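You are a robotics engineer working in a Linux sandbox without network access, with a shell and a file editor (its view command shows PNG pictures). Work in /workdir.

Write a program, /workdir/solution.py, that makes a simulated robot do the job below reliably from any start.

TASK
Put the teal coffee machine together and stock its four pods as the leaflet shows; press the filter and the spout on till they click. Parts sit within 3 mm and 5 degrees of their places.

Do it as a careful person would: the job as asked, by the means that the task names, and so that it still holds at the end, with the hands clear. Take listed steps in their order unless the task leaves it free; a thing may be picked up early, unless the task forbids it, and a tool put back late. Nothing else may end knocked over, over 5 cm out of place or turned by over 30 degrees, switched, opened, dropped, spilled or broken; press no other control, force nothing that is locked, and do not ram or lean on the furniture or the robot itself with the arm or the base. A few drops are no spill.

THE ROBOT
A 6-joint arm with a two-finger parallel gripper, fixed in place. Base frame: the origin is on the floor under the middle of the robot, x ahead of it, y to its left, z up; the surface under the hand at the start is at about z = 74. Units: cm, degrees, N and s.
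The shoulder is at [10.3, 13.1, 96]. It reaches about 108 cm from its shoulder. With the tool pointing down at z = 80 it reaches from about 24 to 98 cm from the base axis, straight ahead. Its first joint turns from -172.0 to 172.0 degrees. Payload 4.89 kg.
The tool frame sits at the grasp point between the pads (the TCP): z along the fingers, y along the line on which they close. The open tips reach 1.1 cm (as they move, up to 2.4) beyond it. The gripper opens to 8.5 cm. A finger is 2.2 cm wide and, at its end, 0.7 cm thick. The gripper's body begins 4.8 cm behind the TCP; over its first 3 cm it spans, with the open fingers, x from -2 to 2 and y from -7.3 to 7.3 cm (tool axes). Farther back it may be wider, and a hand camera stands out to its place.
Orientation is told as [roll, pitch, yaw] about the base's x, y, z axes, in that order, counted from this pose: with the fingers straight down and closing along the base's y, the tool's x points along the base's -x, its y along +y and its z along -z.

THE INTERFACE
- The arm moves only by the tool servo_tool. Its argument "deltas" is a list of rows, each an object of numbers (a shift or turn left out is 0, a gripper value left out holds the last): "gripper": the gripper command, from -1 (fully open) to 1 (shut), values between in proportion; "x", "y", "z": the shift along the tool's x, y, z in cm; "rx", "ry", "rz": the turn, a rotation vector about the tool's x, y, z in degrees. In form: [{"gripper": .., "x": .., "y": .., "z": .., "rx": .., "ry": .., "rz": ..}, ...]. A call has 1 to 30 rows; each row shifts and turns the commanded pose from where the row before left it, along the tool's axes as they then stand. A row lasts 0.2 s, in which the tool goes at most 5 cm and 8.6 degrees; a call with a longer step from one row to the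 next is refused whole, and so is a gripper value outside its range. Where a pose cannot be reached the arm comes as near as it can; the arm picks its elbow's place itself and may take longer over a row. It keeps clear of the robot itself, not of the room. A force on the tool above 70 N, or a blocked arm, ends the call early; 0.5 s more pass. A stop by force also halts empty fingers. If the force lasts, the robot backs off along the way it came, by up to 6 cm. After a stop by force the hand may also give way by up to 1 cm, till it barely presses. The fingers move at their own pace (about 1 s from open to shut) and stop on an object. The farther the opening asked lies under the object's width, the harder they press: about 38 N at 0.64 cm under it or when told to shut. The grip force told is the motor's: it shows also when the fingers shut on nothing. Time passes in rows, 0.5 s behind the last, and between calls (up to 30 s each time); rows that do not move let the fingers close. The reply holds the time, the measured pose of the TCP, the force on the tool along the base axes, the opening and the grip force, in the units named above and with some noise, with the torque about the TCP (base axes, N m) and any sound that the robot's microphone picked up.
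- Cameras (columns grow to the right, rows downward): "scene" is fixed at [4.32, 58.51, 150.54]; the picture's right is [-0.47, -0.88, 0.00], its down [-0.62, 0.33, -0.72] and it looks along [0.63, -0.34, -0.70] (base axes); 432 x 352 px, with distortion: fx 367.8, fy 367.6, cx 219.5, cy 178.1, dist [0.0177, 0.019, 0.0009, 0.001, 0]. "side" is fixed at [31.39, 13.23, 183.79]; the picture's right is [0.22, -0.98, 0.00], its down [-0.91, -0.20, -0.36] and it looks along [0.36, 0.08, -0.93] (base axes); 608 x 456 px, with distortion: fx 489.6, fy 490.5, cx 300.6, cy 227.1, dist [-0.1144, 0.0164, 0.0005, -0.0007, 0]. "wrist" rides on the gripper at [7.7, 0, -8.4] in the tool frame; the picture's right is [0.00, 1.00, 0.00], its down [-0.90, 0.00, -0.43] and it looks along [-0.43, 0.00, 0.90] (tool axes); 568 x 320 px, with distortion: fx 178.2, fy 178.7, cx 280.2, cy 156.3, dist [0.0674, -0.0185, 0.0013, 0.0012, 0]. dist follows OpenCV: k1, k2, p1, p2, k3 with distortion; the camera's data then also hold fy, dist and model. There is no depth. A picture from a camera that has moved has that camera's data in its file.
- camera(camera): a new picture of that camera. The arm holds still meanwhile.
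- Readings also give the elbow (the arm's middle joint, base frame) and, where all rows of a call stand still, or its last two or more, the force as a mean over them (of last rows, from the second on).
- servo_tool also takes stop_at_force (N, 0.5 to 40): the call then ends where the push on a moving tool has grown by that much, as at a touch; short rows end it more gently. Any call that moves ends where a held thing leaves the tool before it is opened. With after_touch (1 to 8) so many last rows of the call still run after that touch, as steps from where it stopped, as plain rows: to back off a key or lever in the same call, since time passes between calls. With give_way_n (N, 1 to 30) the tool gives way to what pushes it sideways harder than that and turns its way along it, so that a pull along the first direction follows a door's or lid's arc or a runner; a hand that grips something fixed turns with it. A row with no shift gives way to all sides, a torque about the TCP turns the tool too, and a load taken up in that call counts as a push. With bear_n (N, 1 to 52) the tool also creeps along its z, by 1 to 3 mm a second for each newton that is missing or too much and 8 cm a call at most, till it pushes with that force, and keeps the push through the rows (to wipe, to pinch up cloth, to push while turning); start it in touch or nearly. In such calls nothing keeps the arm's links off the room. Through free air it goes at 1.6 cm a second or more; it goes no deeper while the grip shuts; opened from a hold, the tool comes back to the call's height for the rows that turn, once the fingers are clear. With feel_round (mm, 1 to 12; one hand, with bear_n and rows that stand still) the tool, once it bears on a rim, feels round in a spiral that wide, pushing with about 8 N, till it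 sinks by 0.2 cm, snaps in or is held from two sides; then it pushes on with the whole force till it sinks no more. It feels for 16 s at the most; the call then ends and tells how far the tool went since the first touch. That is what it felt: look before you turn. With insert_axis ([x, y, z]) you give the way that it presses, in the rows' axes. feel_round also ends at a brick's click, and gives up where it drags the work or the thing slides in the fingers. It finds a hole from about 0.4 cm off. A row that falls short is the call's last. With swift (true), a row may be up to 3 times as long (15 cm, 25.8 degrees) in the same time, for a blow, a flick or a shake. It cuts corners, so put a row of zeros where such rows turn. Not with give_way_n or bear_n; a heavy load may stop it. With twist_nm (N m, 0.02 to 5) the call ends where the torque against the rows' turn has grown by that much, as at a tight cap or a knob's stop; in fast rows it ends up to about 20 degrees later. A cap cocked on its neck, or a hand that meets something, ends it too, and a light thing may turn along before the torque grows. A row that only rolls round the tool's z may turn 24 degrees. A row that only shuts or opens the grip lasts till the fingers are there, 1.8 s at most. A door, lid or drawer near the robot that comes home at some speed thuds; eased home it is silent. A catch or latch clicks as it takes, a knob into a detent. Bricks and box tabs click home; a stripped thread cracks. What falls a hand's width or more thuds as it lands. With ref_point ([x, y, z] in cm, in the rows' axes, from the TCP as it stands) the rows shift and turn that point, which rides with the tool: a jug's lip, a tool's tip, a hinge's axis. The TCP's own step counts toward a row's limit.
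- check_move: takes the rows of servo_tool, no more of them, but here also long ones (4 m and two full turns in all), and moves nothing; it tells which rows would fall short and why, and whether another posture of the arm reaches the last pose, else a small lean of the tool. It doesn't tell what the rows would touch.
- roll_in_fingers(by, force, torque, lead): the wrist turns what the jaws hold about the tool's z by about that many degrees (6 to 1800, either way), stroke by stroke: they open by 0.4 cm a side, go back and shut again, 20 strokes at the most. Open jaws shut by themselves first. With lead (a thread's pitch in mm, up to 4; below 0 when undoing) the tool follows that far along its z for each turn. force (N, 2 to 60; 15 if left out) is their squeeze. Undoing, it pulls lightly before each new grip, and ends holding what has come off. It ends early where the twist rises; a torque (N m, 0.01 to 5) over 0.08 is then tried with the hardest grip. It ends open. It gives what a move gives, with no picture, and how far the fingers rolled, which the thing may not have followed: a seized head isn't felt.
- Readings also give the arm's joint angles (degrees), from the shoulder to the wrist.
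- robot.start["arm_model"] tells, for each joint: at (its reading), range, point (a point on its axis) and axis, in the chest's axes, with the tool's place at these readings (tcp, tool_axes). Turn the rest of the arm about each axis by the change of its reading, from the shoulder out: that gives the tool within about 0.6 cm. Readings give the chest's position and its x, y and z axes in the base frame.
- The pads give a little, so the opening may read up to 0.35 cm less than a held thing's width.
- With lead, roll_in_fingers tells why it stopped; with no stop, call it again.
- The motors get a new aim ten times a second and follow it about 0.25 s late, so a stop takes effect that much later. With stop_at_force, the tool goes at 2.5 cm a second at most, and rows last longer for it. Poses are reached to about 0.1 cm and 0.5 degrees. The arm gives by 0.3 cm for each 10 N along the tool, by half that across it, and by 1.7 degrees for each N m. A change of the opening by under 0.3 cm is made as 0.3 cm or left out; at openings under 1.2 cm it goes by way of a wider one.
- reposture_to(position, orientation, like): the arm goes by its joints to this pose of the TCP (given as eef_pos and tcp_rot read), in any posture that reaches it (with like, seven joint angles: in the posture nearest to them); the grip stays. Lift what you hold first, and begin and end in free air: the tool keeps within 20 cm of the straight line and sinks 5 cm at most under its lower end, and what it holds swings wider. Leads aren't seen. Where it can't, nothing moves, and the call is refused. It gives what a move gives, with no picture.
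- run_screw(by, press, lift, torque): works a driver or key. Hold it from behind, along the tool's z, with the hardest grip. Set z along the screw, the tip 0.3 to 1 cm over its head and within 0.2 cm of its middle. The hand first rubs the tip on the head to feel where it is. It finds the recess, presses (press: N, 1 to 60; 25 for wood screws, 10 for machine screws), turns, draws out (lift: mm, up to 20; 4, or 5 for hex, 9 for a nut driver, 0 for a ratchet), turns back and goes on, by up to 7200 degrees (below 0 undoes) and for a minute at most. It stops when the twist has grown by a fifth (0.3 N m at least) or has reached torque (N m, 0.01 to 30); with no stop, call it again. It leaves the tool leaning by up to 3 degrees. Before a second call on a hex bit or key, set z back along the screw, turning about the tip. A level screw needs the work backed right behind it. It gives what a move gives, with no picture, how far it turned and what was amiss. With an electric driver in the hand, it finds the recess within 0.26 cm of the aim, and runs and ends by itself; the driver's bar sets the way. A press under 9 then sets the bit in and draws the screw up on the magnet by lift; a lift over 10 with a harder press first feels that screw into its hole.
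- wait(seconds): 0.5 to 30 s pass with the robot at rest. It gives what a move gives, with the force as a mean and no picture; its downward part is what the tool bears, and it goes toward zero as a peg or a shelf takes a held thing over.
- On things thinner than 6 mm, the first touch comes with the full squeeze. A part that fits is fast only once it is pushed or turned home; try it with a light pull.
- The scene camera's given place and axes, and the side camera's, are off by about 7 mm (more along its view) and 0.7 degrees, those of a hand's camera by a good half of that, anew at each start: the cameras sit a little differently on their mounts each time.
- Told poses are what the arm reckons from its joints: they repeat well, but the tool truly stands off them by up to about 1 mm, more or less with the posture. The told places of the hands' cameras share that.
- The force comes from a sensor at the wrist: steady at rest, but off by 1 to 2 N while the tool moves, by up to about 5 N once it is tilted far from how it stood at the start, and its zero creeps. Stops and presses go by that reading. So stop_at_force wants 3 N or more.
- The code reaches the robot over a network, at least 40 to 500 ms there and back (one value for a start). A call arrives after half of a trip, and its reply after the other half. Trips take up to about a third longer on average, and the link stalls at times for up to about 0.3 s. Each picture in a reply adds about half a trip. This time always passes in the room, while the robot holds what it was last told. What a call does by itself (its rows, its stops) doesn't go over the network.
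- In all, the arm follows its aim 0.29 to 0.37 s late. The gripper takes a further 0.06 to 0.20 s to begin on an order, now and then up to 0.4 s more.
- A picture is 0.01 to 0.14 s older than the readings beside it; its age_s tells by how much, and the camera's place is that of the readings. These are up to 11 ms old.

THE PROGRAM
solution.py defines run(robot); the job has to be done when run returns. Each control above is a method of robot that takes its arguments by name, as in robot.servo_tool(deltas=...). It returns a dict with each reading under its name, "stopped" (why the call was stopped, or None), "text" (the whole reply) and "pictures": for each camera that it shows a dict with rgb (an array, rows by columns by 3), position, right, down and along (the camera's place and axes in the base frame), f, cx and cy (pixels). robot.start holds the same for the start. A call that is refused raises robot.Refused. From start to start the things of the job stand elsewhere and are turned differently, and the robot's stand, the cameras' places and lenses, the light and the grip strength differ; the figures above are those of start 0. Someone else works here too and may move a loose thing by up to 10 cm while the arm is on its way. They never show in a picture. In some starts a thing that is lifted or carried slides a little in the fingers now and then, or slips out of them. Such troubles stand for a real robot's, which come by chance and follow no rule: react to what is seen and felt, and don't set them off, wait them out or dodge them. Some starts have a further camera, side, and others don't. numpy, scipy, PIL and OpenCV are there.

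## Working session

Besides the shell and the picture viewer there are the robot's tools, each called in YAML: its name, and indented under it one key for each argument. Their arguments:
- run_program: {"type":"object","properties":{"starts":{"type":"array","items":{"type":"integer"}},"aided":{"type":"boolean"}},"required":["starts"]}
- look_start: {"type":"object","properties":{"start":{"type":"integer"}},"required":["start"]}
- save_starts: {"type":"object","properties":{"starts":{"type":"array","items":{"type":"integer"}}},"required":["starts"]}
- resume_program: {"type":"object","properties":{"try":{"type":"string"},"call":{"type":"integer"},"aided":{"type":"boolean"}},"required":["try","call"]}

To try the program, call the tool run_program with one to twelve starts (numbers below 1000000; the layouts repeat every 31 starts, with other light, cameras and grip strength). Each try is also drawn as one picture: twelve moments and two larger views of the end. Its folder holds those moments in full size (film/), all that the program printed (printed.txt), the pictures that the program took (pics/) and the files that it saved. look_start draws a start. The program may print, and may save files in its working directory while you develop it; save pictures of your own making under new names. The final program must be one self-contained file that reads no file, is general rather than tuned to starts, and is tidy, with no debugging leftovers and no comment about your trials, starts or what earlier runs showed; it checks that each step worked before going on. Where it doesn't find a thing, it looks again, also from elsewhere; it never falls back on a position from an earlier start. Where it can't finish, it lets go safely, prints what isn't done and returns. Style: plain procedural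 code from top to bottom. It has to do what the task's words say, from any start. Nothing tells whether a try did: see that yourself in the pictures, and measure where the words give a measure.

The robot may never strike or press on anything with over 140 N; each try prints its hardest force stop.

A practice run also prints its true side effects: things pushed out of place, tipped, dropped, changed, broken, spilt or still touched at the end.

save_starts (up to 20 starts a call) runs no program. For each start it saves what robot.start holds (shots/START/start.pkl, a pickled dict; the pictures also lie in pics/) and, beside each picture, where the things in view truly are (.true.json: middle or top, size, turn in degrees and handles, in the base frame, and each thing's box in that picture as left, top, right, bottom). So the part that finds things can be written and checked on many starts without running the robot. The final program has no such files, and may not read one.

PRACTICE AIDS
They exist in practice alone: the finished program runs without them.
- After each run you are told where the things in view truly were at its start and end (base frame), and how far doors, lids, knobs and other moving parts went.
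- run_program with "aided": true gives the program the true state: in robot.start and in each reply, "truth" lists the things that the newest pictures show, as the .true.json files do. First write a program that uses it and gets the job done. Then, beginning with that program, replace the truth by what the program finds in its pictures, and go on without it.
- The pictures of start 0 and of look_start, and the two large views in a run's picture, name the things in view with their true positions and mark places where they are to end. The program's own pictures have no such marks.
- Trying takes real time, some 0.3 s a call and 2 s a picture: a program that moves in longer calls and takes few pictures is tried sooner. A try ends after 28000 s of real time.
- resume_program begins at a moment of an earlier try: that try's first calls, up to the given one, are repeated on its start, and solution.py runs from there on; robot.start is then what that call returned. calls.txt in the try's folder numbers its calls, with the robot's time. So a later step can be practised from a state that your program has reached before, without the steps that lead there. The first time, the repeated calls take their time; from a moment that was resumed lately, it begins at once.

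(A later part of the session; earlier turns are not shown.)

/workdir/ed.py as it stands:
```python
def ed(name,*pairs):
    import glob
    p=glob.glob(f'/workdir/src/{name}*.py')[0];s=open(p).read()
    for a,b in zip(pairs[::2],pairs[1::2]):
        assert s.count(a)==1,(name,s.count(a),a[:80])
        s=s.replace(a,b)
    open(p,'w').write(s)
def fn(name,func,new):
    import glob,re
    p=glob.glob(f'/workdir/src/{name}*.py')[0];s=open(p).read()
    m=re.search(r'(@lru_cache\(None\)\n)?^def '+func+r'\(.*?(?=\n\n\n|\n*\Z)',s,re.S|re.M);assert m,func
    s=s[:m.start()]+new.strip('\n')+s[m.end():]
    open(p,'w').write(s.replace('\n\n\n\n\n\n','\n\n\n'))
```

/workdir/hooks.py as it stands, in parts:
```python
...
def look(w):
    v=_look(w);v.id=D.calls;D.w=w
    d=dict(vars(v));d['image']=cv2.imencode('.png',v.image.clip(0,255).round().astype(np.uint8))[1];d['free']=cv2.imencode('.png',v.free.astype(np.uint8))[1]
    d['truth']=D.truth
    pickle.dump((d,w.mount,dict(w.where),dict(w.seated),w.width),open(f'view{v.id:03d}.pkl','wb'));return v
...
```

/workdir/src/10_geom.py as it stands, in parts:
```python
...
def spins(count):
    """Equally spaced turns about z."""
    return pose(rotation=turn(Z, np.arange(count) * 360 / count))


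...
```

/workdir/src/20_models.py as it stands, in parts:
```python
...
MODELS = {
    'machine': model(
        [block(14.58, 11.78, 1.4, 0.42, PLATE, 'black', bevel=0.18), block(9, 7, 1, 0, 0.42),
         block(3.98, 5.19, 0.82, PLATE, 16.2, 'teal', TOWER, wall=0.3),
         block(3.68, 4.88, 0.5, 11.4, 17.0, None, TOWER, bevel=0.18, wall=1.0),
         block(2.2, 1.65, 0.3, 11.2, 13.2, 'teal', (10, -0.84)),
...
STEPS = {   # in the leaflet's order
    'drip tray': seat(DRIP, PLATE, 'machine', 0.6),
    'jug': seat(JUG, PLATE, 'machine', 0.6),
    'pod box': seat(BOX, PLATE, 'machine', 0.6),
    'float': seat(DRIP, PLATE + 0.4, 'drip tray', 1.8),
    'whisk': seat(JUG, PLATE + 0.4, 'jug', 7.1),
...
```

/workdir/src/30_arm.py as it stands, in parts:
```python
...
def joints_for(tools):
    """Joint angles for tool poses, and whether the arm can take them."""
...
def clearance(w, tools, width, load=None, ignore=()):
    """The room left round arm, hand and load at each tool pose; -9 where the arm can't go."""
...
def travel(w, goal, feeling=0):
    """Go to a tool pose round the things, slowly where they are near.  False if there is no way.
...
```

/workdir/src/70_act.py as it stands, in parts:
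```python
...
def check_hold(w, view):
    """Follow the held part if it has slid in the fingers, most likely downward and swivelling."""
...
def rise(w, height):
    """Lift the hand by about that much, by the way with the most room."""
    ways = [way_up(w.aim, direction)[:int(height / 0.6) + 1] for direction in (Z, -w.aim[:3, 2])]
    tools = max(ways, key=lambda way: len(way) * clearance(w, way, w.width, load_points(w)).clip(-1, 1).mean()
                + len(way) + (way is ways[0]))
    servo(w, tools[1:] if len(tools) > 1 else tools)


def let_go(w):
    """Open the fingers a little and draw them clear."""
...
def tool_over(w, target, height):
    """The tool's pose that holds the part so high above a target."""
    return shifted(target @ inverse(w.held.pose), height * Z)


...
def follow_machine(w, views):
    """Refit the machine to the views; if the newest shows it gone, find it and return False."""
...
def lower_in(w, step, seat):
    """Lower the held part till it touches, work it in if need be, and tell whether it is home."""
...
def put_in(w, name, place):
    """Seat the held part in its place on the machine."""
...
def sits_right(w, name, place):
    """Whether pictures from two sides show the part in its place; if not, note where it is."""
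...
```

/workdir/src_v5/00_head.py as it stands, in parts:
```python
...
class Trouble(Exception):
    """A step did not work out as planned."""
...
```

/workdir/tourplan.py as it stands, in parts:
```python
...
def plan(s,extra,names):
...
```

```bash
cd /workdir && cat src/00_head.py src/30_arm.py && cat e76.py
```

```text
"""Assemble the teal coffee machine and stock its pods, as its leaflet shows.

Every part has a small geometric model.  The hand camera finds the parts by
matching those models' outlines and colours, a planner picks a grasp that the
arm can use both where the part lies and where it belongs (setting the part
down in between where no single grasp will do), and each part is seated by
feel and then checked in a new picture.  Units: cm, degrees, N.
"""
import re
from contextlib import suppress
from functools import lru_cache
from types import SimpleNamespace

import cv2
import numpy as np
from scipy.ndimage import gaussian_filter1d, maximum_filter1d, minimum_filter1d
from scipy.spatial import ConvexHull
from scipy.spatial.transform import Rotation


class Trouble(Exception):
    """A step did not work out as planned."""


class OutOfReach(Trouble):
    """The camera can't be brought to see a point."""


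# ---------------------------------------------------------------- the arm

SHOULDER = np.array([6.0, 0.0, 96.0])
UPPER, FORE, OFFSET, WRIST, HAND = 42.5, 39.2, 13.4, 10.0, 24.2
LOWEST = np.radians([-100, -45, 4, -40, 20, -164])
HIGHEST = np.radians([150, 108, 150, 250, 160, 164])
WIDEST = 8.5
DOWNWARD = np.diag([-1.0, 1.0, -1.0])


def arm_points(joints):
    """The tool's pose, the elbow, the forearm's end and the wrist's middle for joint angles."""
    q = np.moveaxis(joints, -1, 0)[..., None]
    out = X * np.cos(q[0]) + Y * np.sin(q[0])
    left = np.cross(Z, out)
    pitch = q[1] + q[2] - q[3]
    upper, fore, back, link = [out * np.sin(a) + Z * np.cos(a)
                               for a in (q[1], q[1] + q[2], pitch, pitch + np.pi / 2)]
    elbow = SHOULDER + UPPER * upper
    end = elbow + FORE * fore
    wrist = end + OFFSET * left + WRIST * link
    z = left * np.cos(q[4]) - back * np.sin(q[4])
    x = -link * np.cos(q[5]) - np.cross(z, link) * np.sin(q[5])
    tool = pose(wrist + HAND * z, np.stack([x, np.cross(z, x), z], -1))
    return SimpleNamespace(tool=tool, elbow=elbow, end=end, wrist=wrist, left=left, link=link)


def joints_for(tools):
    """Joint angles for tool poses, and whether the arm can take them."""
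    x, z = tools[..., :3, 0], tools[..., :3, 2]
    wrist = tools[..., :3, 3] - HAND * z - SHOULDER
    q0 = (np.arctan2(wrist[..., 1], wrist[..., 0])
          - np.arcsin(np.minimum(OFFSET / length(wrist[..., :2]), 1)))
    out = X * np.cos(q0)[..., None] + Y * np.sin(q0)[..., None]
    left = np.cross(Z, out)
    link = unit(np.cross(z, left))
    end = wrist - WRIST * link
    r, h = (end * out).sum(-1), end[..., 2]
    q2 = np.arccos(np.clip((r * r + h * h - UPPER ** 2 - FORE ** 2) / (2 * UPPER * FORE), -1, 1))
    q1 = np.arctan2(r, h) - np.arctan2(FORE * np.sin(q2), UPPER + FORE * np.cos(q2))
    q3 = q1 + q2 - np.arctan2(-link[..., 2], (link * out).sum(-1))
    q4 = np.arccos(np.clip((z * left).sum(-1), -1, 1))
    q5 = np.arctan2(-(x * np.cross(z, link)).sum(-1), -(x * link).sum(-1))
    joints = np.stack([q0, q1, q2, q3, q4, q5], -1)
    meets_body = (q0 > np.radians(24)) & (q1 < np.radians(-12))
    return joints, ((joints > LOWEST) & (joints < HIGHEST)).all(-1) & ~meets_body


def tip_depth(width):
    """How far the finger tips reach beyond the TCP at an opening."""
    return np.sqrt(5.75 ** 2 - (width / 2 - 0.57) ** 2) - 3.3


def ball_row(a, b, radius, count):
    return np.c_[np.linspace(a, b, count), np.full(count, radius)]


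@lru_cache(None)
def hand_balls(width):
    """Balls (x, y, z, radius) that fill the gripper and its camera at an opening."""
    tip, half = tip_depth(width), width / 2
    bend = np.interp(width, [0, WIDEST], [0.68, -0.12])
    knee_y, knee_z = 3.06 + 3.17 * np.cos(bend), -8.35 + 3.17 * np.sin(bend)
    balls = [ball_row([0, 0, -10.2], [0, 0, -26], 3.95, 8),
             ball_row([4.5, 0, -11.5], [6.5, 0, -10.5], 1.1, 2),
             ball_row([-4.3, 0, -9.3], [-4.3, 0, -11.7], 2.2, 2), [[8.3, 0, -9.7, 2.4]]]
    for s in (-1, 1):
        pad = s * (half + 0.38)
        balls += [ball_row([x, pad, tip - 0.35], [x, pad, tip - 3.6], 0.38, 6)
                  for x in (-0.75, 0, 0.75)]
        for x in (-0.7, 0.7):
            balls += [ball_row([x, s * (half + 0.9), tip - 3.2], [x, s * (half + 2.4), tip - 5], 0.7, 3),
                      ball_row([x, s * (half + 2.5), tip - 5.9], [x, s * knee_y, knee_z], 0.75, 4)]
        balls += [ball_row([x, s * (half + 0.75), tip - 4.45], [x, s * 1.6, -7.4], 0.7, 4)
                  for x in (-1.3, 0, 1.3)]
        balls += [[[0, s * 4.4, -8.2, 1.3], [0, s * 1.3, -7.0, 2.1]]]
    return np.concatenate(balls)


def gap_to(blocks, T, centres, radii):
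    """For each row of balls, its least distance from the blocks at T (exact below 6 cm)."""
    gaps = np.full(centres.shape[:2], 6.0)
    for solid in blocks:
        near = length(centres - apply(T, solid.centre)) < solid.radius + radii + 6
        if near.any():
            local = apply(inverse(T), centres[near])
            distance = distance_to(solid, local) - np.broadcast_to(radii, near.shape)[near]
            gaps[near] = np.minimum(gaps[near], distance)
    return gaps.min(1)


def bench(w):
    """The frame of table and wall, at the leaflet's foot."""
    return w.where['leaflet'] @ inverse(LEAFLET_LEAN)


def room_for(w, centres, radii, ignore=()):
    """For each row of balls, its least distance from the known things and the wall."""
    gap = np.full(len(centres), 6.0)
    if 'leaflet' in w.where:
        gap = gap_to(WALL, bench(w) @ pose(w.wall * Y), centres, radii)
    low, high = centres.min((0, 1)) - 6 - np.max(radii), centres.max((0, 1)) + 6 + np.max(radii)
    for name, T in w.where.items():
        thing = MODELS[name]
        middle = apply(T, thing.centre)
        if name not in ignore and length(middle - middle.clip(low, high)) < thing.radius:
            gap = np.minimum(gap, gap_to(thing.blocks, T, centres, radii))
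    return gap


def clearance(w, tools, width, load=None, ignore=()):
    """The room left round arm, hand and load at each tool pose; -9 where the arm can't go."""
    joints, able = joints_for(tools)
    gaps = np.full(len(tools), -9.0)
    if not able.any():
        return gaps
    tools, arm = tools[able], arm_points(joints[able])
    balls = hand_balls(round(width, 1))
    if load is not None:
        balls = np.r_[balls, np.c_[load, np.zeros(len(load))]]
    forearm = np.linspace(arm.elbow, arm.end, 10, axis=1)[:, 3:]
    links = np.stack([arm.end + k * arm.left for k in (-2.5, 4, 7.5, 10.5)]
                     + [arm.wrist - k * arm.link for k in (3.3, 6.6, 10, 12.5)], 1)
    centres = np.concatenate([apply(tools, balls[:, :3]), forearm, links], 1)
    radii = np.r_[balls[:, 3], np.full(15, 4.6)]
    gap = (centres[..., 2] - radii).min(1) - w.floor
    own = apply(tools, [[0, 0, 0], [0, 0, -9], [8, 0, -10]])
    gap = np.minimum(gap, length(own[:, :, None] - forearm[:, None]).min((1, 2)) - 10)
    gap = np.minimum(gap, length(own[..., :2] - SHOULDER[:2]).min(1) - 24)
    free = gap > -0.5
    if free.any():
        gap[free] = np.minimum(gap[free], room_for(w, centres[free], radii, ignore))
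        for height in (w.dropped / 2, w.dropped) if w.dropped else ():  # it may lie on top of anything
            above = room_for(w, centres[free] - height * Z, radii, ['leaflet'])
            gap[free] = np.minimum(gap[free], above.clip(0))
    gaps[able] = gap
    return gaps


def load_points(w):
    """Points on the held part, in the tool's frame."""
    if w.held is None:
        return None
    thing = MODELS[w.held.name]
    return apply(w.held.pose, np.r_[thing.corners[::3], thing.skin.at[::4]])


def note_reply(w, reply):
    """Keep the newest readings, and notice if the held part is gone."""
    w.reply = reply
    rotation = Rotation.from_euler('xyz', reply['tcp_rot'], degrees=True).as_matrix() @ DOWNWARD
    w.tool = pose(reply['eef_pos'], rotation)
    w.width = float(np.clip(reply['gripper_width'], 0, WIDEST))
    w.clicked |= bool(re.search('heard:.*(snap|click)', reply['text']))
    if w.held and ('left the tool' in reply['text'] or w.width < w.held.width / 2 - 0.3):
        name, width, w.held = w.held.name, w.held.width, None
        w.hint[name], w.dropped, w.aim = w.tool[:3, 3], 1.7 * MODELS[name].radius, w.tool
        set_opening(w, width)       # it may still hang between the fingers
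        raise Trouble(f'the {name} slipped out of the fingers')


def servo(w, tools, settle=2, **options):
    """Send the tool through these poses, one per row.  False if it was stopped on the way.

    w.aim follows the commanded pose, which the arm meets only to about a millimetre."""
    tools = list(tools) + [tools[-1]] * settle
    for first in range(0, len(tools), 30):
        way = [w.aim] + tools[first:first + 30]
        rows = [dict(zip(('x', 'y', 'z', 'rx', 'ry', 'rz'), step_between(a, b).tolist()))
                for a, b in zip(way, way[1:])]
        reply = w.robot.servo_tool(deltas=rows, **options)
        w.aim = way[-1]
        if reply['stopped']:
            fine = np.concatenate([straight(a, b, 20) for a, b in zip(way, way[1:])])
            w.aim = fine[length(fine[:, :3, 3] - reply['eef_pos']).argmin()]
        note_reply(w, reply)
        if reply['stopped']:
            break
    if length(w.tool[:3, 3] - w.aim[:3, 3]) > 0.18 or angle_between(w.tool, w.aim) > 0.8:
        w.aim = w.tool
    return not reply['stopped']


def slide(w, goal, stride, **options):
    """Move in a straight line, in rows no longer than stride."""
    step = step_between(w.aim, goal)
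    count = int(max(length(step[:3]) / stride, length(step[3:]) / min(4 * stride, 7))) + 1
    return servo(w, straight(w.aim, goal, count)[1:], **options)


def set_opening(w, width):
    command = float(np.clip(1 - 2 * width / WIDEST, -1, 1))
    note_reply(w, w.robot.servo_tool(deltas=[{'gripper': command}]))


def way_up(tool, direction):
    """Poses that rise from a tool pose, drawn in where the arm would be over-stretched."""
    tools = [tool]
    while tools[-1][2, 3] < TABLE + 42 and len(tools) < 90:
        inward = unit((SHOULDER - tools[-1][:3, 3]) * [1, 1, 0])
        rise = direction if len(tools) < 16 else Z
        options = shifted(tools[-1], 0.6 * unit(rise + np.arange(0, 3, 0.25)[:, None] * inward))
        able = joints_for(options)[1]
        if not able.any():
            break
        tools.append(options[able.argmax()])
    return np.array(tools)


def joint_line(a, b):
    ends = joints_for(np.array([a, b]))[0]
    count = int(np.abs(ends[1] - ends[0]) @ [90, 80, 60, 30, 30, 14] / 0.8) + 2
    tools = arm_points(np.linspace(*ends, count)).tool
    tools[0], tools[-1] = a, b
    return tools


def lowered(w, tools):
    """The same way, with the load no higher over the things than it needs to be."""
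    heights, drops = tools[:, 2, 3], np.arange(1.0, 24)
    below = shifted(tools[:, None], -drops[:, None] * Z).reshape(-1, 4, 4)
    free = clearance(w, below, w.width, load_points(w)).reshape(len(tools), -1) > 2.5
    need = heights - np.cumprod(free, 1).sum(1)
    need[[0, -1]] = heights[[0, -1]]
    apart = length(tools[:, None, :2, 3] - tools[:, :2, 3]) + angle_between(tools[:, None], tools) / 30
    return shifted(tools, np.minimum((need - 1.5 * apart).max(1) - heights, 0)[:, None] * Z)


def plan_path(w, goal):
    """Up, across and down to the goal: tool poses and the room at each, or None."""
    def room(tools):
        return clearance(w, tools, w.width, load_points(w))

    ends = []
    for tool in (w.aim, goal):
        ways = []
        for direction in (Z, -tool[:3, 2]):
            tools = way_up(tool, direction)
            gaps = room(tools)
            free = np.argmin(np.r_[gaps >= min(gaps[0] - 0.15, 0.5), False])
            ways.append((tools[:max(free, 1)], gaps[:max(free, 1)]))
        ends.append(max(ways, key=lambda way: way[0][-1, 2, 3] + 2 * way[1][:12].clip(0, 2).mean())[0])
    up, down = ends
    for margin in (3.5, 1.2):
        for height in np.arange(min(up[0, 2, 3], down[0, 2, 3]), TABLE + 46, 3.0):
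            i, j = [min(np.searchsorted(way[:, 2, 3], height), len(way) - 1) for way in (up, down)]
            across = joint_line(up[i], down[j])
            gaps = room(across)
            from_end = 0.8 * np.minimum(np.arange(len(gaps)), np.arange(len(gaps))[::-1])
            least = max(min(gaps[0], gaps[-1]) - 0.2, 0.5)
            if (gaps >= np.minimum(margin, least + 0.1 * from_end)).all():
                tools = np.concatenate([up[:i], across, down[:j][::-1]])
                tools = lowered(w, tools) if w.held else tools
                return tools, room(tools)
    return None


def travel(w, goal, feeling=0):
    """Go to a tool pose round the things, slowly where they are near.  False if there is no way.

    For about the last feeling cm, a touch stops the arm."""
    path = plan_path(w, goal)
    if path is None:
        return False
    tools, gaps = path
    stride = np.clip(0.6 * minimum_filter1d(gaps, 7), 0.6, 3.0 if w.held else 4.0)
    steps = np.maximum(length(np.diff(tools[:, :3, 3], axis=0)),
                       angle_between(tools[1:], tools[:-1]) * stride.max() / 7.5) + 1e-6
    along = np.r_[0, np.cumsum(steps)]
    stride = np.minimum(stride, 0.7 + 0.6 * np.minimum(along, along[-1] - along))
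    clock = np.r_[0, np.cumsum(steps / stride[1:])]
    marks = np.interp(np.linspace(0, clock[-1], int(clock[-1]) + 2)[1:], clock, np.arange(len(tools)))
    rows = []
    for mark in marks[:-1]:
        k = int(mark)
        rows.append(straight(tools[k], tools[k + 1], 50)[round(50 * (mark - k))])
    rows = np.array(rows + [goal])
    swift = np.argmax(np.r_[length(rows[:, :3, 3] - goal[:3, 3]) < feeling, True])
    for part, options in ((rows[:swift], {}), (rows[swift:], {'stop_at_force': 9})):
        if len(part) and not servo(w, part, **options) and length(w.tool[:3, 3] - goal[:3, 3]) > 0.5:
            raise Trouble(f"the arm was stopped on its way ({w.reply['stopped']})")
    return True
exec(open('/workdir/dev.py').read())
for run,k in (('022_start403',303),('022_start403',330),('022_start395',222),('022_start401',None)):
    if k is None: k=[int(l[1:l.index(']')]) for l in open(f'runs/{run}/log.txt') if 'no way' in l][0]
    ids=vids(run);a=max(i for i in ids if i<=k);b=min(i for i in ids if i>k)
    w,v=lv(run,a);w2,v2=lv(run,b);w.where=w2.where;w.wall=lstate(run,max(int(os.path.basename(f)[5:-4]) for f in glob.glob(f'runs/{run}/state*') if int(os.path.basename(f)[5:-4])<k)).wall
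    w.held=SimpleNamespace(name='tank',pose=inverse(v2.tool)@v2.load['tank'],width=5.8);w.width=5.8
    w.aim=way_up(v.tool,Z)[5]
    print(run,'start',w.aim[:3,3],np.degrees(joints_for(w.aim)[0]).round(),'gap',clearance(w,w.aim[None],5.8,load_points(w)))
    for place in STEPS['tank'].place@spins(2):
        goal=tool_over(w,w.where['machine']@place,2.1)
        print('  goal',goal[:3,3],np.degrees(joints_for(goal)[0]).round(),'gap',clearance(w,goal[None],5.8,load_points(w)),'path',plan_path(w,goal) is not None)
        for T in (w.aim,goal):
            for d in (Z,-T[:3,2]):
                t=way_up(T,d);g=clearance(w,t,5.8,load_points(w));print('     ',len(t),t[-1][:3,3],g[::3].round(1))
```

```bash
cd /workdir && cat src/10_geom.py src/20_models.py
```

```text
# ---------------------------------------------------------------- geometry

X, Y, Z = np.eye(3)


def length(v):
    return np.sqrt(np.einsum('...i,...i', v, v))


def unit(v):
    v = np.asarray(v, float)
    return v / (length(v)[..., None] + 1e-12)


def turn(axis, degrees):
    return Rotation.from_rotvec(np.radians(degrees)[..., None] * np.asarray(axis)).as_matrix()


def pose(position=(0, 0, 0), rotation=np.eye(3)):
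    """4 x 4 transform(s) from position(s) and rotation matrices."""
    position, rotation = np.asarray(position, float), np.asarray(rotation, float)
    out = np.zeros(np.broadcast_shapes(position.shape[:-1], rotation.shape[:-2]) + (4, 4))
    out[..., :3, :3], out[..., :3, 3], out[..., 3, 3] = rotation, position, 1
    return out


def spins(count):
    """Equally spaced turns about z."""
    return pose(rotation=turn(Z, np.arange(count) * 360 / count))


def inverse(T):
    back = np.swapaxes(T[..., :3, :3], -1, -2)
    return pose(-(back @ T[..., :3, 3:])[..., 0], back)


def apply(T, points):
    origin = T[:3, 3] if T.ndim == 2 else T[..., None, :3, 3]
    return np.asarray(points, float) @ np.swapaxes(T[..., :3, :3], -1, -2) + origin


def shifted(T, by):
    return pose(T[..., :3, 3] + by, T[..., :3, :3])


def nudged(T, step, pivot=(0, 0, 0)):
    """T shifted by step[:3] and turned by step[3:] about its own point pivot."""
    spin = Rotation.from_rotvec(np.radians(step[3:6])).as_matrix()
    centre = apply(T, pivot)
    return pose(centre + step[:3] + spin @ (T[:3, 3] - centre), spin @ T[:3, :3])


def step_between(A, B):
    """Shift and rotation vector that take A to B, along A's own axes."""
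    D = inverse(A) @ B
    return np.r_[D[:3, 3], Rotation.from_matrix(D[:3, :3]).as_rotvec(degrees=True)]


def straight(A, B, count):
    """Poses on the straight way from A to B, both included."""
    step, share = step_between(A, B), np.linspace(0, 1, count + 1)[:, None]
    return A @ pose(share * step[:3], Rotation.from_rotvec(share * step[3:], True).as_matrix())


def angle_between(A, B):
    trace = (A[..., :3, :3] * B[..., :3, :3]).sum((-1, -2))
    return np.degrees(np.arccos(np.clip((trace - 1) / 2, -1, 1)))


def tilt_of(T):
    return np.degrees(np.arccos(np.clip(T[..., 2, 2], -1, 1)))


def swing(a, b):
    """The smallest rotation that takes direction a to direction b."""
    axis = np.cross(a, b) if abs(a @ b) < 0.999999 else np.cross(a, [0.0, 0.8, 0.6])
    return turn(unit(axis), np.degrees(np.arccos(np.clip(a @ b, -1, 1))))


def outline(hx, hy, r, z, at=(0, 0)):
    """Corners of a rounded rectangle with half sides hx, hy (a circle if both equal r)."""
    r = max(min(r, hx, hy), 0.02)
    steps = 8 if hx == hy else 3
    points = []
    for quarter, (sx, sy) in enumerate([(1, 1), (-1, 1), (-1, -1), (1, -1)]):
        a = (quarter + np.arange(steps + (hx != hy)) / steps) * np.pi / 2
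        points.append(np.c_[at[0] + sx * (hx - r) + r * np.cos(a),
                            at[1] + sy * (hy - r) + r * np.sin(a), np.full(len(a), z)])
    return np.concatenate(points)


def ring(r, z, at=(0, 0)):
    return outline(r, r, r, z, at)


def block(hx, hy, r, z0, z1, colour=None, at=(0, 0), bevel=0.0, foot=0.0, taper=0.0, wall=0.0, mouth=1):
    """An upright rounded block, bevelled at top and foot.

    With a wall it is hollow, and open at the top (mouth 1) or below (mouth -1)."""
    levels = sorted({(foot, z0), (0.0, z0 + foot), (taper, z1 - bevel), (taper + bevel, z1)})
    corners = np.concatenate([outline(hx - d, hy - d, r - d, z, at) for d, z in levels])
    hull = ConvexHull(corners)
    half = np.array([hx - taper / 2, hy - taper / 2, (z1 - z0) / 2])
    return SimpleNamespace(hull=hull, planes=np.unique(hull.equations.round(5), axis=0),
                           centre=np.array([*at, (z0 + z1) / 2]), half=half,
                           rounding=min(r, *half[:2]), wall=wall, mouth=mouth, colour=colour,
                           radius=length(half) + taper)


def post(r, z0, z1, colour=None, **shape):
    return block(r, r, r, z0, z1, colour, **shape)


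def distance_to(solid, points):
    """Signed distance of points from a block."""
    offset = np.abs(points - solid.centre) - solid.half
    x, y, end = offset[..., 0] + solid.rounding, offset[..., 1] + solid.rounding, offset[..., 2]
    side = np.hypot(x.clip(0), y.clip(0)) + np.minimum(np.maximum(x, y), 0) - solid.rounding
    distance = np.hypot(side.clip(0), end.clip(0)) + np.minimum(np.maximum(side, end), 0)
    if solid.wall:
        over_floor = solid.mouth * (points[..., 2] - solid.centre[2]) + solid.half[2]
        distance = np.maximum(distance, np.minimum(-side, over_floor) - solid.wall)
    return distance


def hidden_by(solid, eye, points):
    """Which points a block hides from the eye (both in the block's frame)."""
    rays = eye - points
    nearest = np.clip(((solid.centre - points) * rays).sum(1) / (rays * rays).sum(1), 0, 1)
    close = length(points + nearest[:, None] * rays - solid.centre) < solid.radius
    out = np.zeros(len(points), bool)
    if close.any():
        height = points[close] @ solid.planes[:, :3].T + solid.planes[:, 3] + 0.03
        climb = rays[close] @ solid.planes[:, :3].T + 1e-12
        enter = np.where(climb < 0, -height / climb, 0).max(1)
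        leave = np.where(climb > 0, -height / climb, 1)
        by_mouth = (solid.wall > 0) & (solid.mouth * solid.planes[leave.argmin(1), 2] > 0.9)
        out[close] = (enter < leave.min(1)) & ~(by_mouth & (height.max(1) < 0))
    return out


def edge_samples(blocks, lines, spacing):
    """Points along all edges, with their direction, two face normals and share of length."""
    edges = []
    for hull in [solid.hull for solid in blocks]:
        normals = hull.equations[:, :3]
        edges += [(*hull.points[np.delete(face, k)], normals[i], normals[j])
                  for i, face in enumerate(hull.simplices) for k, j in enumerate(hull.neighbors[i])
                  if i < j and normals[i] @ normals[j] < 0.9999]
    for line in lines:
        edges += [(a, b, Z, -Z) for a, b in zip(line, np.roll(line, -1, 0))]
    rows = []
    for a, b, first, second in edges:
        count = int(np.ceil(length(b - a) / spacing - 0.01))
        rows += [np.r_[a + (b - a) * (k + 0.5) / count, unit(b - a), first, second,
                       length(b - a) / count] for k in range(count)]
    rows = np.array(rows)
    return SimpleNamespace(at=rows[:, :3], along=rows[:, 3:6], first=rows[:, 6:9],
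                           second=rows[:, 9:12], length=rows[:, 12])


def skin_samples(blocks, count):
    """Points spread evenly over the blocks' faces, with their normal and colour, and those not in a mouth."""
    random = np.random.default_rng(0)
    faces = np.concatenate([b.hull.points[b.hull.simplices] for b in blocks])
    normals = np.concatenate([b.hull.equations[:, :3] for b in blocks])
    colours = np.concatenate([[b.colour or ''] * len(b.hull.simplices) for b in blocks])
    area = np.cumsum(length(np.cross(faces[:, 1] - faces[:, 0], faces[:, 2] - faces[:, 0])))
    chosen = np.searchsorted(area, (np.arange(count) + 0.5) * area[-1] / count)
    at = (random.dirichlet([1, 1, 1], count)[:, :, None] * faces[chosen]).sum(1)
    solid = np.min([distance_to(b, at) for b in blocks], 0) < 0.2
    return SimpleNamespace(at=at, normal=normals[chosen], colour=colours[chosen], solid=at[solid])

# ---------------------------------------------------------------- the things

TABLE = 74.0        # height of the table top
TRAY = 0.4          # height of a tray's floor over it
PLATE = 2.2         # height of the machine's base plate
STAND = 1.6         # height of the block that the spout may rest on
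ROUND = 24          # turns that stand for a round part's symmetry


def model(blocks, lines=(), turns=2, grips=(0,), pinches=(), spacing=0.35):
    """A thing made of blocks.  Its origin is under its middle and its long side runs along y.

    grips: the blocks to close the fingers round, best first.  pinches: further pieces to
    take it by where it has fallen over, each with the direction in which the fingers close."""
    lines = list(lines) + [outline(*(b.half[:2] - b.wall), b.rounding - b.wall,
                                   b.centre[2] + b.mouth * (b.half[2] + 0.01), b.centre)
                           for b in blocks if b.wall]
    corners = np.concatenate([b.hull.points for b in blocks])
    centre = (corners.min(0) + corners.max(0)) / 2
    holds = [(blocks[k] if isinstance(k, int) else k, across, 2 * rank)
             for rank, k in enumerate(grips) for across in (X, Y)[:1 if turns == ROUND else 2]]
    return SimpleNamespace(
        blocks=blocks, turns=turns, corners=corners, holds=holds + [(*pinch, 6) for pinch in pinches],
        centre=centre, radius=length(corners - centre).max(),
        balance=np.average([b.centre for b in blocks], 0, [b.half.prod() for b in blocks]),
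        edges=edge_samples(blocks, lines, spacing), skin=skin_samples(blocks, 400))


def vessel(body, *others, **details):
    """An open box, which can also be pinched by a wall."""
    (hx, hy, hz), z, half = body.half, body.centre[2], body.wall / 2
    walls = [(block(half, hy - 0.8, 0, z - hz, z + hz, at=(hx - half, 0)), X),
             (block(hx - 0.8, half, 0, z - hz, z + hz, at=(0, hy - half)), Y)]
    return model([body, *others], pinches=walls, **details)


def handle(z, colour):
    return block(0.69, 1.99, 0.35, z, z + 1.4, colour, bevel=0.2)


def rim(at, hx, hy, r=0.45):
    return block(hx + 0.35, hy + 0.35, r + 0.35, PLATE, PLATE + 0.5, at=at, wall=0.22)


def lid(hx, hy, colour):
    return model([block(hx, hy, 0.45, 0.6, 0.9, colour), handle(0.9, colour),
                  block(hx - 0.28, hy - 0.28, 0.25, 0, 0.6, foot=0.2)],
                 grips=[1, 0], pinches=[(block(hx - 0.5, hy - 0.5, 0.2, 0, 0.9), Z)])


def pod(colour):
    return model([post(1.45, 0.1, 2.85, colour, taper=0.32, bevel=0.42), post(1.85, 0, 0.1, colour)],
                 turns=ROUND, pinches=[(post(1.85, -0.45, 0.6), X)])


POD_RINGS = {'red': (-6.9, -8.5), 'green': (-11.9, -8.5),
             'purple': (-6.9, -3.5), 'gold': (-11.9, -3.5)}
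JUG, BOX, DRIP, TANK, TOWER, PEG = (0.5, -6.2), (-10.2, 6.2), (10, -6.8), (-0.5, 6), (10, 6), (10, -1.2)

MODELS = {
    'machine': model(
        [block(14.58, 11.78, 1.4, 0.42, PLATE, 'black', bevel=0.18), block(9, 7, 1, 0, 0.42),
         block(3.98, 5.19, 0.82, PLATE, 16.2, 'teal', TOWER, wall=0.3),
         block(3.68, 4.88, 0.5, 11.4, 17.0, None, TOWER, bevel=0.18, wall=1.0),
         block(2.2, 1.65, 0.3, 11.2, 13.2, 'teal', (10, -0.84)),
         block(0.68, 0.48, 0.1, 13.2, 14.7, None, PEG, bevel=0.25),
         rim(JUG, 2.9, 2.9, 2.9), rim(BOX, 2.8, 4.0), rim(DRIP, 2.9, 3.8), rim(TANK, 2.9, 4.7)],
        [ring(r, z, at) for at in POD_RINGS.values() for r, z in ((2.3, 2.68), (1.94, 2.57))],
        turns=1, spacing=0.5),
    'leaflet': model([block(21, 14.85, 0.1, -0.2, 0, 'white')],
                     [outline(4.2, 3.35, 0.4, 0, (12, -10.35)), outline(3.9, 3.15, 0, 0, (-16.1, -10.55))],
                     turns=1, spacing=1.0),
    'jug': model([post(2.9, 0, 7.42, 'steel', wall=0.25, foot=0.13)], turns=ROUND),
    'pod box': vessel(block(2.8, 4.0, 0.55, 0, 8, 'slate', wall=0.3)),
    'drip tray': vessel(block(2.9, 3.8, 0.53, 0, 2.2, 'grey', wall=0.3, foot=0.23),
                        lines=[outline(2.62, 3.52, 0.2, 0.42)]),
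    'whisk': model([post(1.86, 0, 0.8, 'steel', bevel=0.07), post(0.76, 0.8, 1.7, 'white'),
                    post(0.65, 1.7, 6.2, 'white', bevel=0.2)], turns=ROUND, grips=[2]),
    'float': model([post(0.8, 0, 2.8, 'red', bevel=0.2)], turns=ROUND),
    'round lid': model([post(2.9, 0.7, 0.86, 'black'), post(0.89, 0.86, 2.4, 'black', bevel=0.2),
                        post(2.55, 0, 0.7, foot=0.2)],
                       turns=ROUND, grips=[1], pinches=[(post(2.35, 0, 0.9), Z), (post(2.9, 0.2, 1.3), X)]),
    'box lid': lid(2.8, 4.0, 'grey'),
    'cup grid': model(
        [block(0.23, 3.8, 0.1, 0.6, 1.7, 'steel', (x, 0)) for x in (-2.65, 2.65)]
        + [block(2.5, 0.2, 0.02, 0.8, 0.9, 'steel', (0, side * y))
           for side in (-1, 1) for y in (1.2, 2.0, 2.8, 3.6)]
        + [block(0.15, 3.5, 0.1, 0, 0.6, None, (x, 0)) for x in (-2.45, 2.45)],
        grips=[block(2.88, 3.8, 0.1, 0.6, 1.7)]),
    'tank': vessel(block(2.9, 4.7, 0.55, 0, 14, 'clear', wall=0.08, foot=0.1)),
    'socket': model([post(1.8, 0.2, 1.6, 'clear', wall=0.15)]),    # it shows on the tank's floor
    'filter': model([post(1.6, 0, 7, 'white', bevel=0.2, foot=0.3),
                     post(0.7, 7, 12.7, 'blue', bevel=0.2)],
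                    [ring(1.62, z) for z in (5.2, 6.1)], turns=ROUND, grips=[1, 0]),
    'tank lid': lid(2.9, 4.7, 'black'),
    'brew unit': model([block(2.53, 3.74, 0.3, 0, 5.05, 'black', bevel=0.25),
                        block(0.7, 2.0, 0.4, 5.05, 6.6, 'orange', bevel=0.2)],
                       [ring(0.57, 5.3, (x, y)) for x in (-1.6, 1.6) for y in (-2.5, 2.5)],
                       grips=[1, 0]),
    'hood': vessel(block(4.0, 5.2, 0.8, 0, 3.7, 'teal', bevel=0.2, wall=0.22, mouth=-1),
                   handle(3.7, 'steel'), grips=[1]),
    'spout': model([block(1.8, 3.8, 0.55, 1.6, 2.8, 'teal', bevel=0.3),
                    block(1.4, 3.57, 0.2, 0, 1.6, None, (0, 0.12)),
                    post(0.47, -1.1, 0, 'black', at=(0, -2.5), foot=0.15)], turns=1, grips=[0, 1]),
    **{colour + ' pod': pod(colour) for colour in POD_RINGS},
}
DARK, LIGHT = -1, 1
MARKS = {   # what tells a part's ends apart: place, outward normal, step to either side, shade
    'float': [((0, 0, 0), -Z, 0.6 * aside, DARK) for aside in (X, Y)],
    'spout': [((1.4 * s, 1.3, z), s * X, 0.4 * Y, DARK) for s in (-1, 1) for z in (0.3, 0.7, 1.1)]
    + [((0.47 * s, -2.5, -0.5), s * X, 0.9 * Y, DARK) for s in (-1, 1)]
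    + [((0, -2.97, -0.5), -Y, 0.9 * X, DARK), ((0, -2.5, -1.1), -Z, 0.9 * X, DARK),
       ((0, 2.5, 0), -Z, 1.1 * X, DARK)],
    **{name: [(b.centre + (b.half - 0.1) * aside + b.mouth * b.half * Z, b.mouth * Z, 0.45 * aside, LIGHT)
              for b in MODELS[name].blocks[:1] for aside in (X, -X, Y, -Y)]
       for name in ('jug', 'pod box', 'drip tray', 'hood')}}
SPOUT_HOLE = np.array([0, 2.5, 0])
TOPPLY = ('float', 'spout')                          # these may lie any way up
LEAFLET_LEAN = pose((0, 7.43, 13.06), turn(X, 60))   # the sheet, from the middle of its foot
TABLE_TOP = (-31, 88), (-58, 18)                     # the table's edges, from there too
WALL_GAP = 16, 22                                    # least and greatest distance of the wall
WALL = [block(200, 20, 1, 0, 200, at=(0, 20)), block(200, 34, 1, 69, 100, at=(0, -4))]      # with its shelf


def seat(at, z, on, depth, click=False):
    """A part's place on the machine, what carries it there, and how deep it goes in."""
    return SimpleNamespace(place=pose((*at, z)), on=on, depth=depth, click=click)


STEPS = {   # in the leaflet's order
    'drip tray': seat(DRIP, PLATE, 'machine', 0.6),
    'jug': seat(JUG, PLATE, 'machine', 0.6),
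    'pod box': seat(BOX, PLATE, 'machine', 0.6),
    'float': seat(DRIP, PLATE + 0.4, 'drip tray', 1.8),
    'whisk': seat(JUG, PLATE + 0.4, 'jug', 7.1),
    'cup grid': seat(DRIP, PLATE + 1.6, 'drip tray', 1.5),
    'round lid': seat(JUG, PLATE + 6.9, 'jug', 0.6),
    'box lid': seat(BOX, PLATE + 7.4, 'pod box', 0.6),
    'tank': seat(TANK, PLATE, 'machine', 0.6),
    'filter': seat(TANK, PLATE + 0.4, 'tank', 13.6, click=True),
    'tank lid': seat(TANK, PLATE + 13.4, 'tank', 0.6),
    'brew unit': seat(TOWER, 12.5, 'machine', 4.5),
    'hood': seat(TOWER, 16.2, 'machine', 2.4),
    'spout': seat((PEG[0], PEG[1] - 2.5), 13.2, 'machine', 1.5, click=True),
    **{colour + ' pod': seat(at, PLATE, 'machine', 0.6) for colour, at in POD_RINGS.items()},
}
```

```bash
cd /workdir && cp -r src src_v6 && cat > p1.py <<'EOF'
from ed import ed, fn
ed('00', '''class OutOfReach(Trouble):''', '''class Bumped(Trouble):
    """The arm or its load touched something on its way."""


class OutOfReach(Trouble):''')
ed('30', '''raise Trouble(f"the arm was stopped''', '''raise Bumped(f"the arm was stopped''')
fn('70', 'hover', '''def carry_over(w, name, place):
    """Carry the held part over its place, or else over one that its symmetry makes alike."""
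    for alike in place @ spins(min(MODELS[name].turns, 4)):
        seat = w.where['machine'] @ alike
        if clearance(w, tool_over(w, seat, 0)[None], w.width)[0] > 0:
            if travel(w, tool_over(w, seat, STEPS[name].depth + 1.5), feeling=10):
                return alike
    raise Trouble(f'there is no way to the place of the {name}')


def hover(w, name, place):
    """Bring the held part just over its place, and check on part and machine there."""
    for _ in range(4):
        try:
            place, arrived = carry_over(w, name, place), True
        except Bumped:      # the part may hang lower than it did
            arrived = False
            rise(w, 2)
        view = look(w)
        check_hold(w, view)
        if follow_machine(w, [view]) and arrived:
            if clearance(w, tool_over(w, w.where['machine'] @ place, 0)[None], w.width)[0] > 0:
                return place
    raise Trouble(f'the {name} could not be brought over its place')
''')
ed('70', '''    """Seat the held part in its place on the machine."""
    try:
        for _ in range(3):
            hover(w, name, place)
            if lower_in(w, STEPS[name], w.where['machine'] @ place):
                return let_go(w)
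''', '''    """Seat the held part on the machine.  Returns the place that it took."""
    try:
        for _ in range(3):
            place = hover(w, name, place)
            if lower_in(w, STEPS[name], w.where['machine'] @ place):
                let_go(w)
                return place
''', '''    put_in(w, name, plan.place)
    if not sits_right(w, name, plan.place):
        raise Trouble(f'the {name} does not sit right')
    w.seated[name] = plan.place
''', '''    place = put_in(w, name, plan.place)
    if not sits_right(w, name, place):
        raise Trouble(f'the {name} does not sit right')
    w.seated[name] = place
''', 'for _ in range(12):', 'for _ in range(16):')
ed('60', '''            if direct:
                stops = [''', '''            if direct:
                chosen = picks[batch, a.argmin(1), None]
                total += np.abs(joints_for(chosen)[0] - joints_for(puts[batch])[0])[..., 5] / 3
                stops = [''')
EOF
python3 p1.py && cat ed.py && cat hooks.py && cat e21.py
```

```text
def ed(name,*pairs):
    import glob
    p=glob.glob(f'/workdir/src/{name}*.py')[0];s=open(p).read()
    for a,b in zip(pairs[::2],pairs[1::2]):
        assert s.count(a)==1,(name,s.count(a),a[:80])
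        s=s.replace(a,b)
    open(p,'w').write(s)
def fn(name,func,new):
    import glob,re
    p=glob.glob(f'/workdir/src/{name}*.py')[0];s=open(p).read()
    m=re.search(r'(@lru_cache\(None\)\n)?^def '+func+r'\(.*?(?=\n\n\n|\n*\Z)',s,re.S|re.M);assert m,func
    s=s[:m.start()]+new.strip('\n')+s[m.end():]
    open(p,'w').write(s.replace('\n\n\n\n\n\n','\n\n\n'))
# ---- dev hooks
import os,sys,time,pickle,traceback
np.set_printoptions(suppress=True,linewidth=220,precision=2)
NAMES={'teal coffee machine':'machine','drip tray':'drip tray','red float':'float','cup grid':'cup grid','grey pod box':'pod box','grey box lid':'box lid','frother jug':'jug','frother whisk':'whisk','round frother lid':'round lid','clear water tank':'tank','black tank lid':'tank lid','brew unit':'brew unit','teal machine hood':'hood','gold coffee pod':'gold pod','purple coffee pod':'purple pod','green coffee pod':'green pod'}
D=SimpleNamespace(f=None,calls=0,pics=0,truth={},w=None,t0=time.time(),cpu=0,depth=0)
def LOG(*a):
    if D.f is None: D.f=open('log.txt','w')
    print(f'[{D.calls}]',*a,file=D.f,flush=True)
class Spy:
    def __init__(s,r): s.r=r;s.start=r.start;s.Refused=r.Refused
    def __getattr__(s,k):
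        f=getattr(s.r,k)
        def g(**a):
            D.calls+=1;r=f(**a)
            if r.get('truth'):
                t=r['truth'];t=t['things'] if isinstance(t,dict) else t
                D.truth={NAMES.get(x['name'],x['name']):x for x in t}
            o={x:y for x,y in a.items() if x!='deltas'}
            if k!='camera':
                txt=[l for l in r['text'].split('\n') if not l.split(':')[0].strip() in ('clock','eef_pos','tcp_rot','force','moment','gripper_width','finger_force','joint angles','elbow','chest position','chest axes','mean force',"joints allow a turn about the tool's z of")]
                txt=[l.replace('the force on the tool changed by as much as was asked','FORCE').split('; the commanded')[0] for l in txt]
                h=''
                if D.w and D.w.held:
                    T=pose(r['eef_pos'],Rotation.from_euler('xyz',r['tcp_rot'],degrees=True).as_matrix()@DOWNWARD)@D.w.held.pose
                    h=apply(inverse(D.w.where['machine']@STEPS[D.w.held.name].place),T[:3,3])
                if 'heard' in r['text'] and not D.depth: D.depth=1;LOG('KEYS',list(r))
                if r['stopped'] or 'bear_n' in o or txt: LOG('   ',len(a.get('deltas',[])),*[f'{x[:7]}={y}' for x,y in o.items() if x!='insert_axis'],'F',r['force'],'M',r['moment'],'w',r['gripper_width'],'at',h,'|',' '.join(txt)[:400])
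            return r
        return g
def terr(name,T):
    t=D.truth.get(name)
    if not t or tilt_of(T)>20: return ''
    c=apply(T,MODELS[name].centre)
    y=(np.degrees(np.arctan2(T[1,0],T[0,0]))-t['yaw']+90)%180-90
    return f"err {c-t['centre']}"+(f' yaw {y:.1f}' if MODELS[name].turns<3 else '')
_look=look
def look(w):
    v=_look(w);v.id=D.calls;D.w=w
    d=dict(vars(v));d['image']=cv2.imencode('.png',v.image.clip(0,255).round().astype(np.uint8))[1];d['free']=cv2.imencode('.png',v.free.astype(np.uint8))[1]
    d['truth']=D.truth
    pickle.dump((d,w.mount,dict(w.where),dict(w.seated),w.width),open(f'view{v.id:03d}.pkl','wb'));return v
def wrap(n,after=None,before=None):
    f=globals()[n]
    def g(*a,**k):
        s=before(*a,**k) if before else None
        r=f(*a,**k)
        if after: after(r,s,*a,**k)
        return r
    globals()[n]=g
def snap(w,name):
    d={k:v for k,v in vars(w).items() if k not in ('robot','reply')};d['held']=w.held and vars(w.held)
    pickle.dump(d,open(f'state{D.calls:03d}.pkl','wb'));LOG('=====',name,'clock',w.reply['clock'],'real',round(time.time()-D.t0))
wrap('install',before=snap)
wrap('survey',lambda r,s,w:LOG('survey',{n:terr(n,T) for n,T in list(w.where.items())[:3]}))
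wrap('search',lambda r,s,w,n,*a,**k:LOG('  search ->',n,bool(r),w.where.get(n,np.eye(4))[:3,3],'tilt',tilt_of(w.where.get(n,np.eye(4))).round(),r and np.round(likeness(w,r,n,w.where[n]),2)),lambda w,n,near,**k:LOG('  search',n,near,k))
wrap('confirm',lambda r,s,w,n,v:LOG('  confirm',r,np.round(likeness(w,v[-1:],n,w.where[n]),2),'moved',w.where[n][:3,3]-s[:3,3],'z',w.where[n][2,3].round(2),terr(n,w.where[n])),lambda w,n,v:w.where[n])
wrap('study',lambda r,s,w,n:LOG('  study',np.round(likeness(w,r,n,w.where[n]),2),'dark',round(markings(w,r,n,w.where[n]),2),'up',w.where[n][2,:],'turned',angle_between(s,w.where[n]).round()),lambda w,n:w.where[n])
wrap('plan_move',lambda p,s,w,n,**k:LOG('  plan',k,p and f'cost {p.cost:.1f} width {p.group.width} skew {p.group.skew} tcp {p.grasp[:3,3]} pick tilt {180-tilt_of(p.pick):.0f} put tilt {p.place is not None and round(180-tilt_of(p.place@p.grasp))} cpu {time.process_time()-s:.1f}'),lambda *a,**k:time.process_time())
wrap('pick_up',lambda r,s,w,n,p,v:LOG('  picked w',w.width,'held-plan',step_between(np.eye(4),w.held.pose@p.grasp),terr(n,w.tool@w.held.pose)))
wrap('check_hold',lambda r,s,w,v:LOG('  hold',step_between(np.eye(4),w.held.pose@inverse(s)),np.round(likeness(w,[v],w.held.name,v.tool@w.held.pose),2),'w',w.width,terr(w.held.name,w.tool@w.held.pose)),lambda w,v:w.held.pose)
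wrap('follow_machine',lambda r,s,w,v:LOG('  machine',r,step_between(s,w.where['machine']),np.round(likeness(w,v[-1:],'machine',w.where['machine']),2),terr('machine',w.where['machine'])),lambda w,v:w.where['machine'])
def _lg(w):
    e=step_between(w.where['machine']@STEPS[w.held.name].place,w.tool@w.held.pose);LOG('  let go at',e[:3],'tilt',tilt_of(w.tool@w.held.pose).round(1),'F',w.reply['force'])
wrap('let_go',before=_lg)
wrap('drag_out',lambda r,s,w,n:LOG('  dragged',n,w.where[n][:3,3]-s[:3,3],D.truth.get(n)),lambda w,n:w.where[n])
def _sr(r,s,w,n,place):
    t,m=D.truth.get(n),D.truth.get('machine');e=''
    if t: e=apply(inverse(w.where['machine']@STEPS[n].place),t['centre'])-MODELS[n].centre
    LOG('  sits',r,'seen',step_between(w.where['machine']@place,w.where[n]),'TRUE off seat',e)
wrap('sits_right',_sr)
_run=run;_survey=survey;_print=print
def print(*a,**k):
    _print(*a,**k)
    if not k:
        t=D.truth.get(str(a[0]).split(':')[0]);LOG('PRINT',*a,t and {x:y for x,y in t.items() if x in ('centre','yaw','size','tilt')})
def run(robot):
    global survey,note_reply
    if os.path.exists('/workdir/subset.txt'):
        sets=[l.strip().split(',') for l in open('/workdir/subset.txt') if l.strip()]
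        keep=sets[int(os.getcwd().split('start')[-1])//31%len(sets)]
        _sv=survey
        def survey(w):
            _sv(w)
            for n in list(STEPS):
                if n not in keep: del STEPS[n]
    if os.path.exists('/workdir/resume.pkl'):
        d=pickle.load(open('/workdir/resume.pkl','rb'))
        def survey(w): vars(w).update(d);w.held=d['held'] and SimpleNamespace(**d['held'])
        robot.start['pictures']={'wrist':dict(position=[0,0,0],right=X,down=Y,along=Z)}
    try: _run(Spy(robot))
    except Exception: LOG(traceback.format_exc());_print('CRASH')
    LOG('END',D.w and list(D.w.seated),'real',round(time.time()-D.t0),'cpu',round(time.process_time()))
_lo=look_over
def look_over(w):
    global likeness
    _l=likeness;S={}
    def likeness(w,v,n,T):
        r=_l(w,v,n,T);S.setdefault(n,round(float(r[0]),2));return r
    _lo(w);likeness=_l;LOG('  look_over',S)
wrap('wedged_sighting',lambda r,s,w,v,n,c:LOG('  wedged',n,[(round(float(m),2),apply(T,MODELS[n].centre).round(1).tolist(),int(tilt_of(T))) for m,_,T in r],'cpu',round(time.process_time()-s)),lambda *a:time.process_time())
exec(open('/workdir/dev.py').read())
import re
for run in sys.argv[1:]:
    ids=vids(run);ids=ids[4:] if run[-3:] in ("316","317","321") else ids
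    W=[lv(run,i) for i in ids[:15]];w=W[-1][0];V=[v for _,v in W];t=time.time()
    w.where={n:w.where[n] for n in ('machine','leaflet')};w.mount_doubt=.5
    middle=apply(w.where['machine'],4*Z);beside=apply(inverse(bench(w)),middle)[0];found=[]
    for side,tray in ((-1,V[7:11]),(1,V[11:15])):
        found+=matches(w,tray,list(STEPS),apply(bench(w),(beside+side*34,-18,0)),27)
    adopt(w,found,.11);out=[]
    for n in STEPS:
        r=sorted([a for a in found if a[1]==n],key=lambda a:-a[0])
        if n not in w.where: out.append(f'MISSING {n} {[round(a[0],2) for a in r[:2]]}');continue
        T=w.where[n];m=[a[0] for a in r if a[2] is T][0]
        tr=V[-1].truth.get(n) if hasattr(V[-1],'truth') else None
        d=length((apply(T,MODELS[n].centre)-tr['centre'])[:2]) if tr else 0
        alt=[a[0] for a in r if length(a[2][:2,3]-T[:2,3])>3 or abs(tilt_of(a[2])-tilt_of(T))>20]+[0]
        if m<.25 or d>.5 or alt[0]>.8*m or tilt_of(T)>4: out.append(f'{n} m{m:.2f} alt{alt[0]:.2f} d{d:.1f} tilt{tilt_of(T):.0f}')
    print(run,round(time.time()-t),'; '.join(out),flush=True)
    if run[-3:] in ('315','321'):
        for n in ('whisk','float'):
            for a in sorted([a for a in found if a[1]==n],key=lambda a:-a[0])[:4]: print(n,round(a[0],2),a[2][:3,3],tilt_of(a[2]).round(),V[-1].truth[n]['centre'])
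        print('filter',w.where.get('filter',np.eye(4))[:3,3])
```

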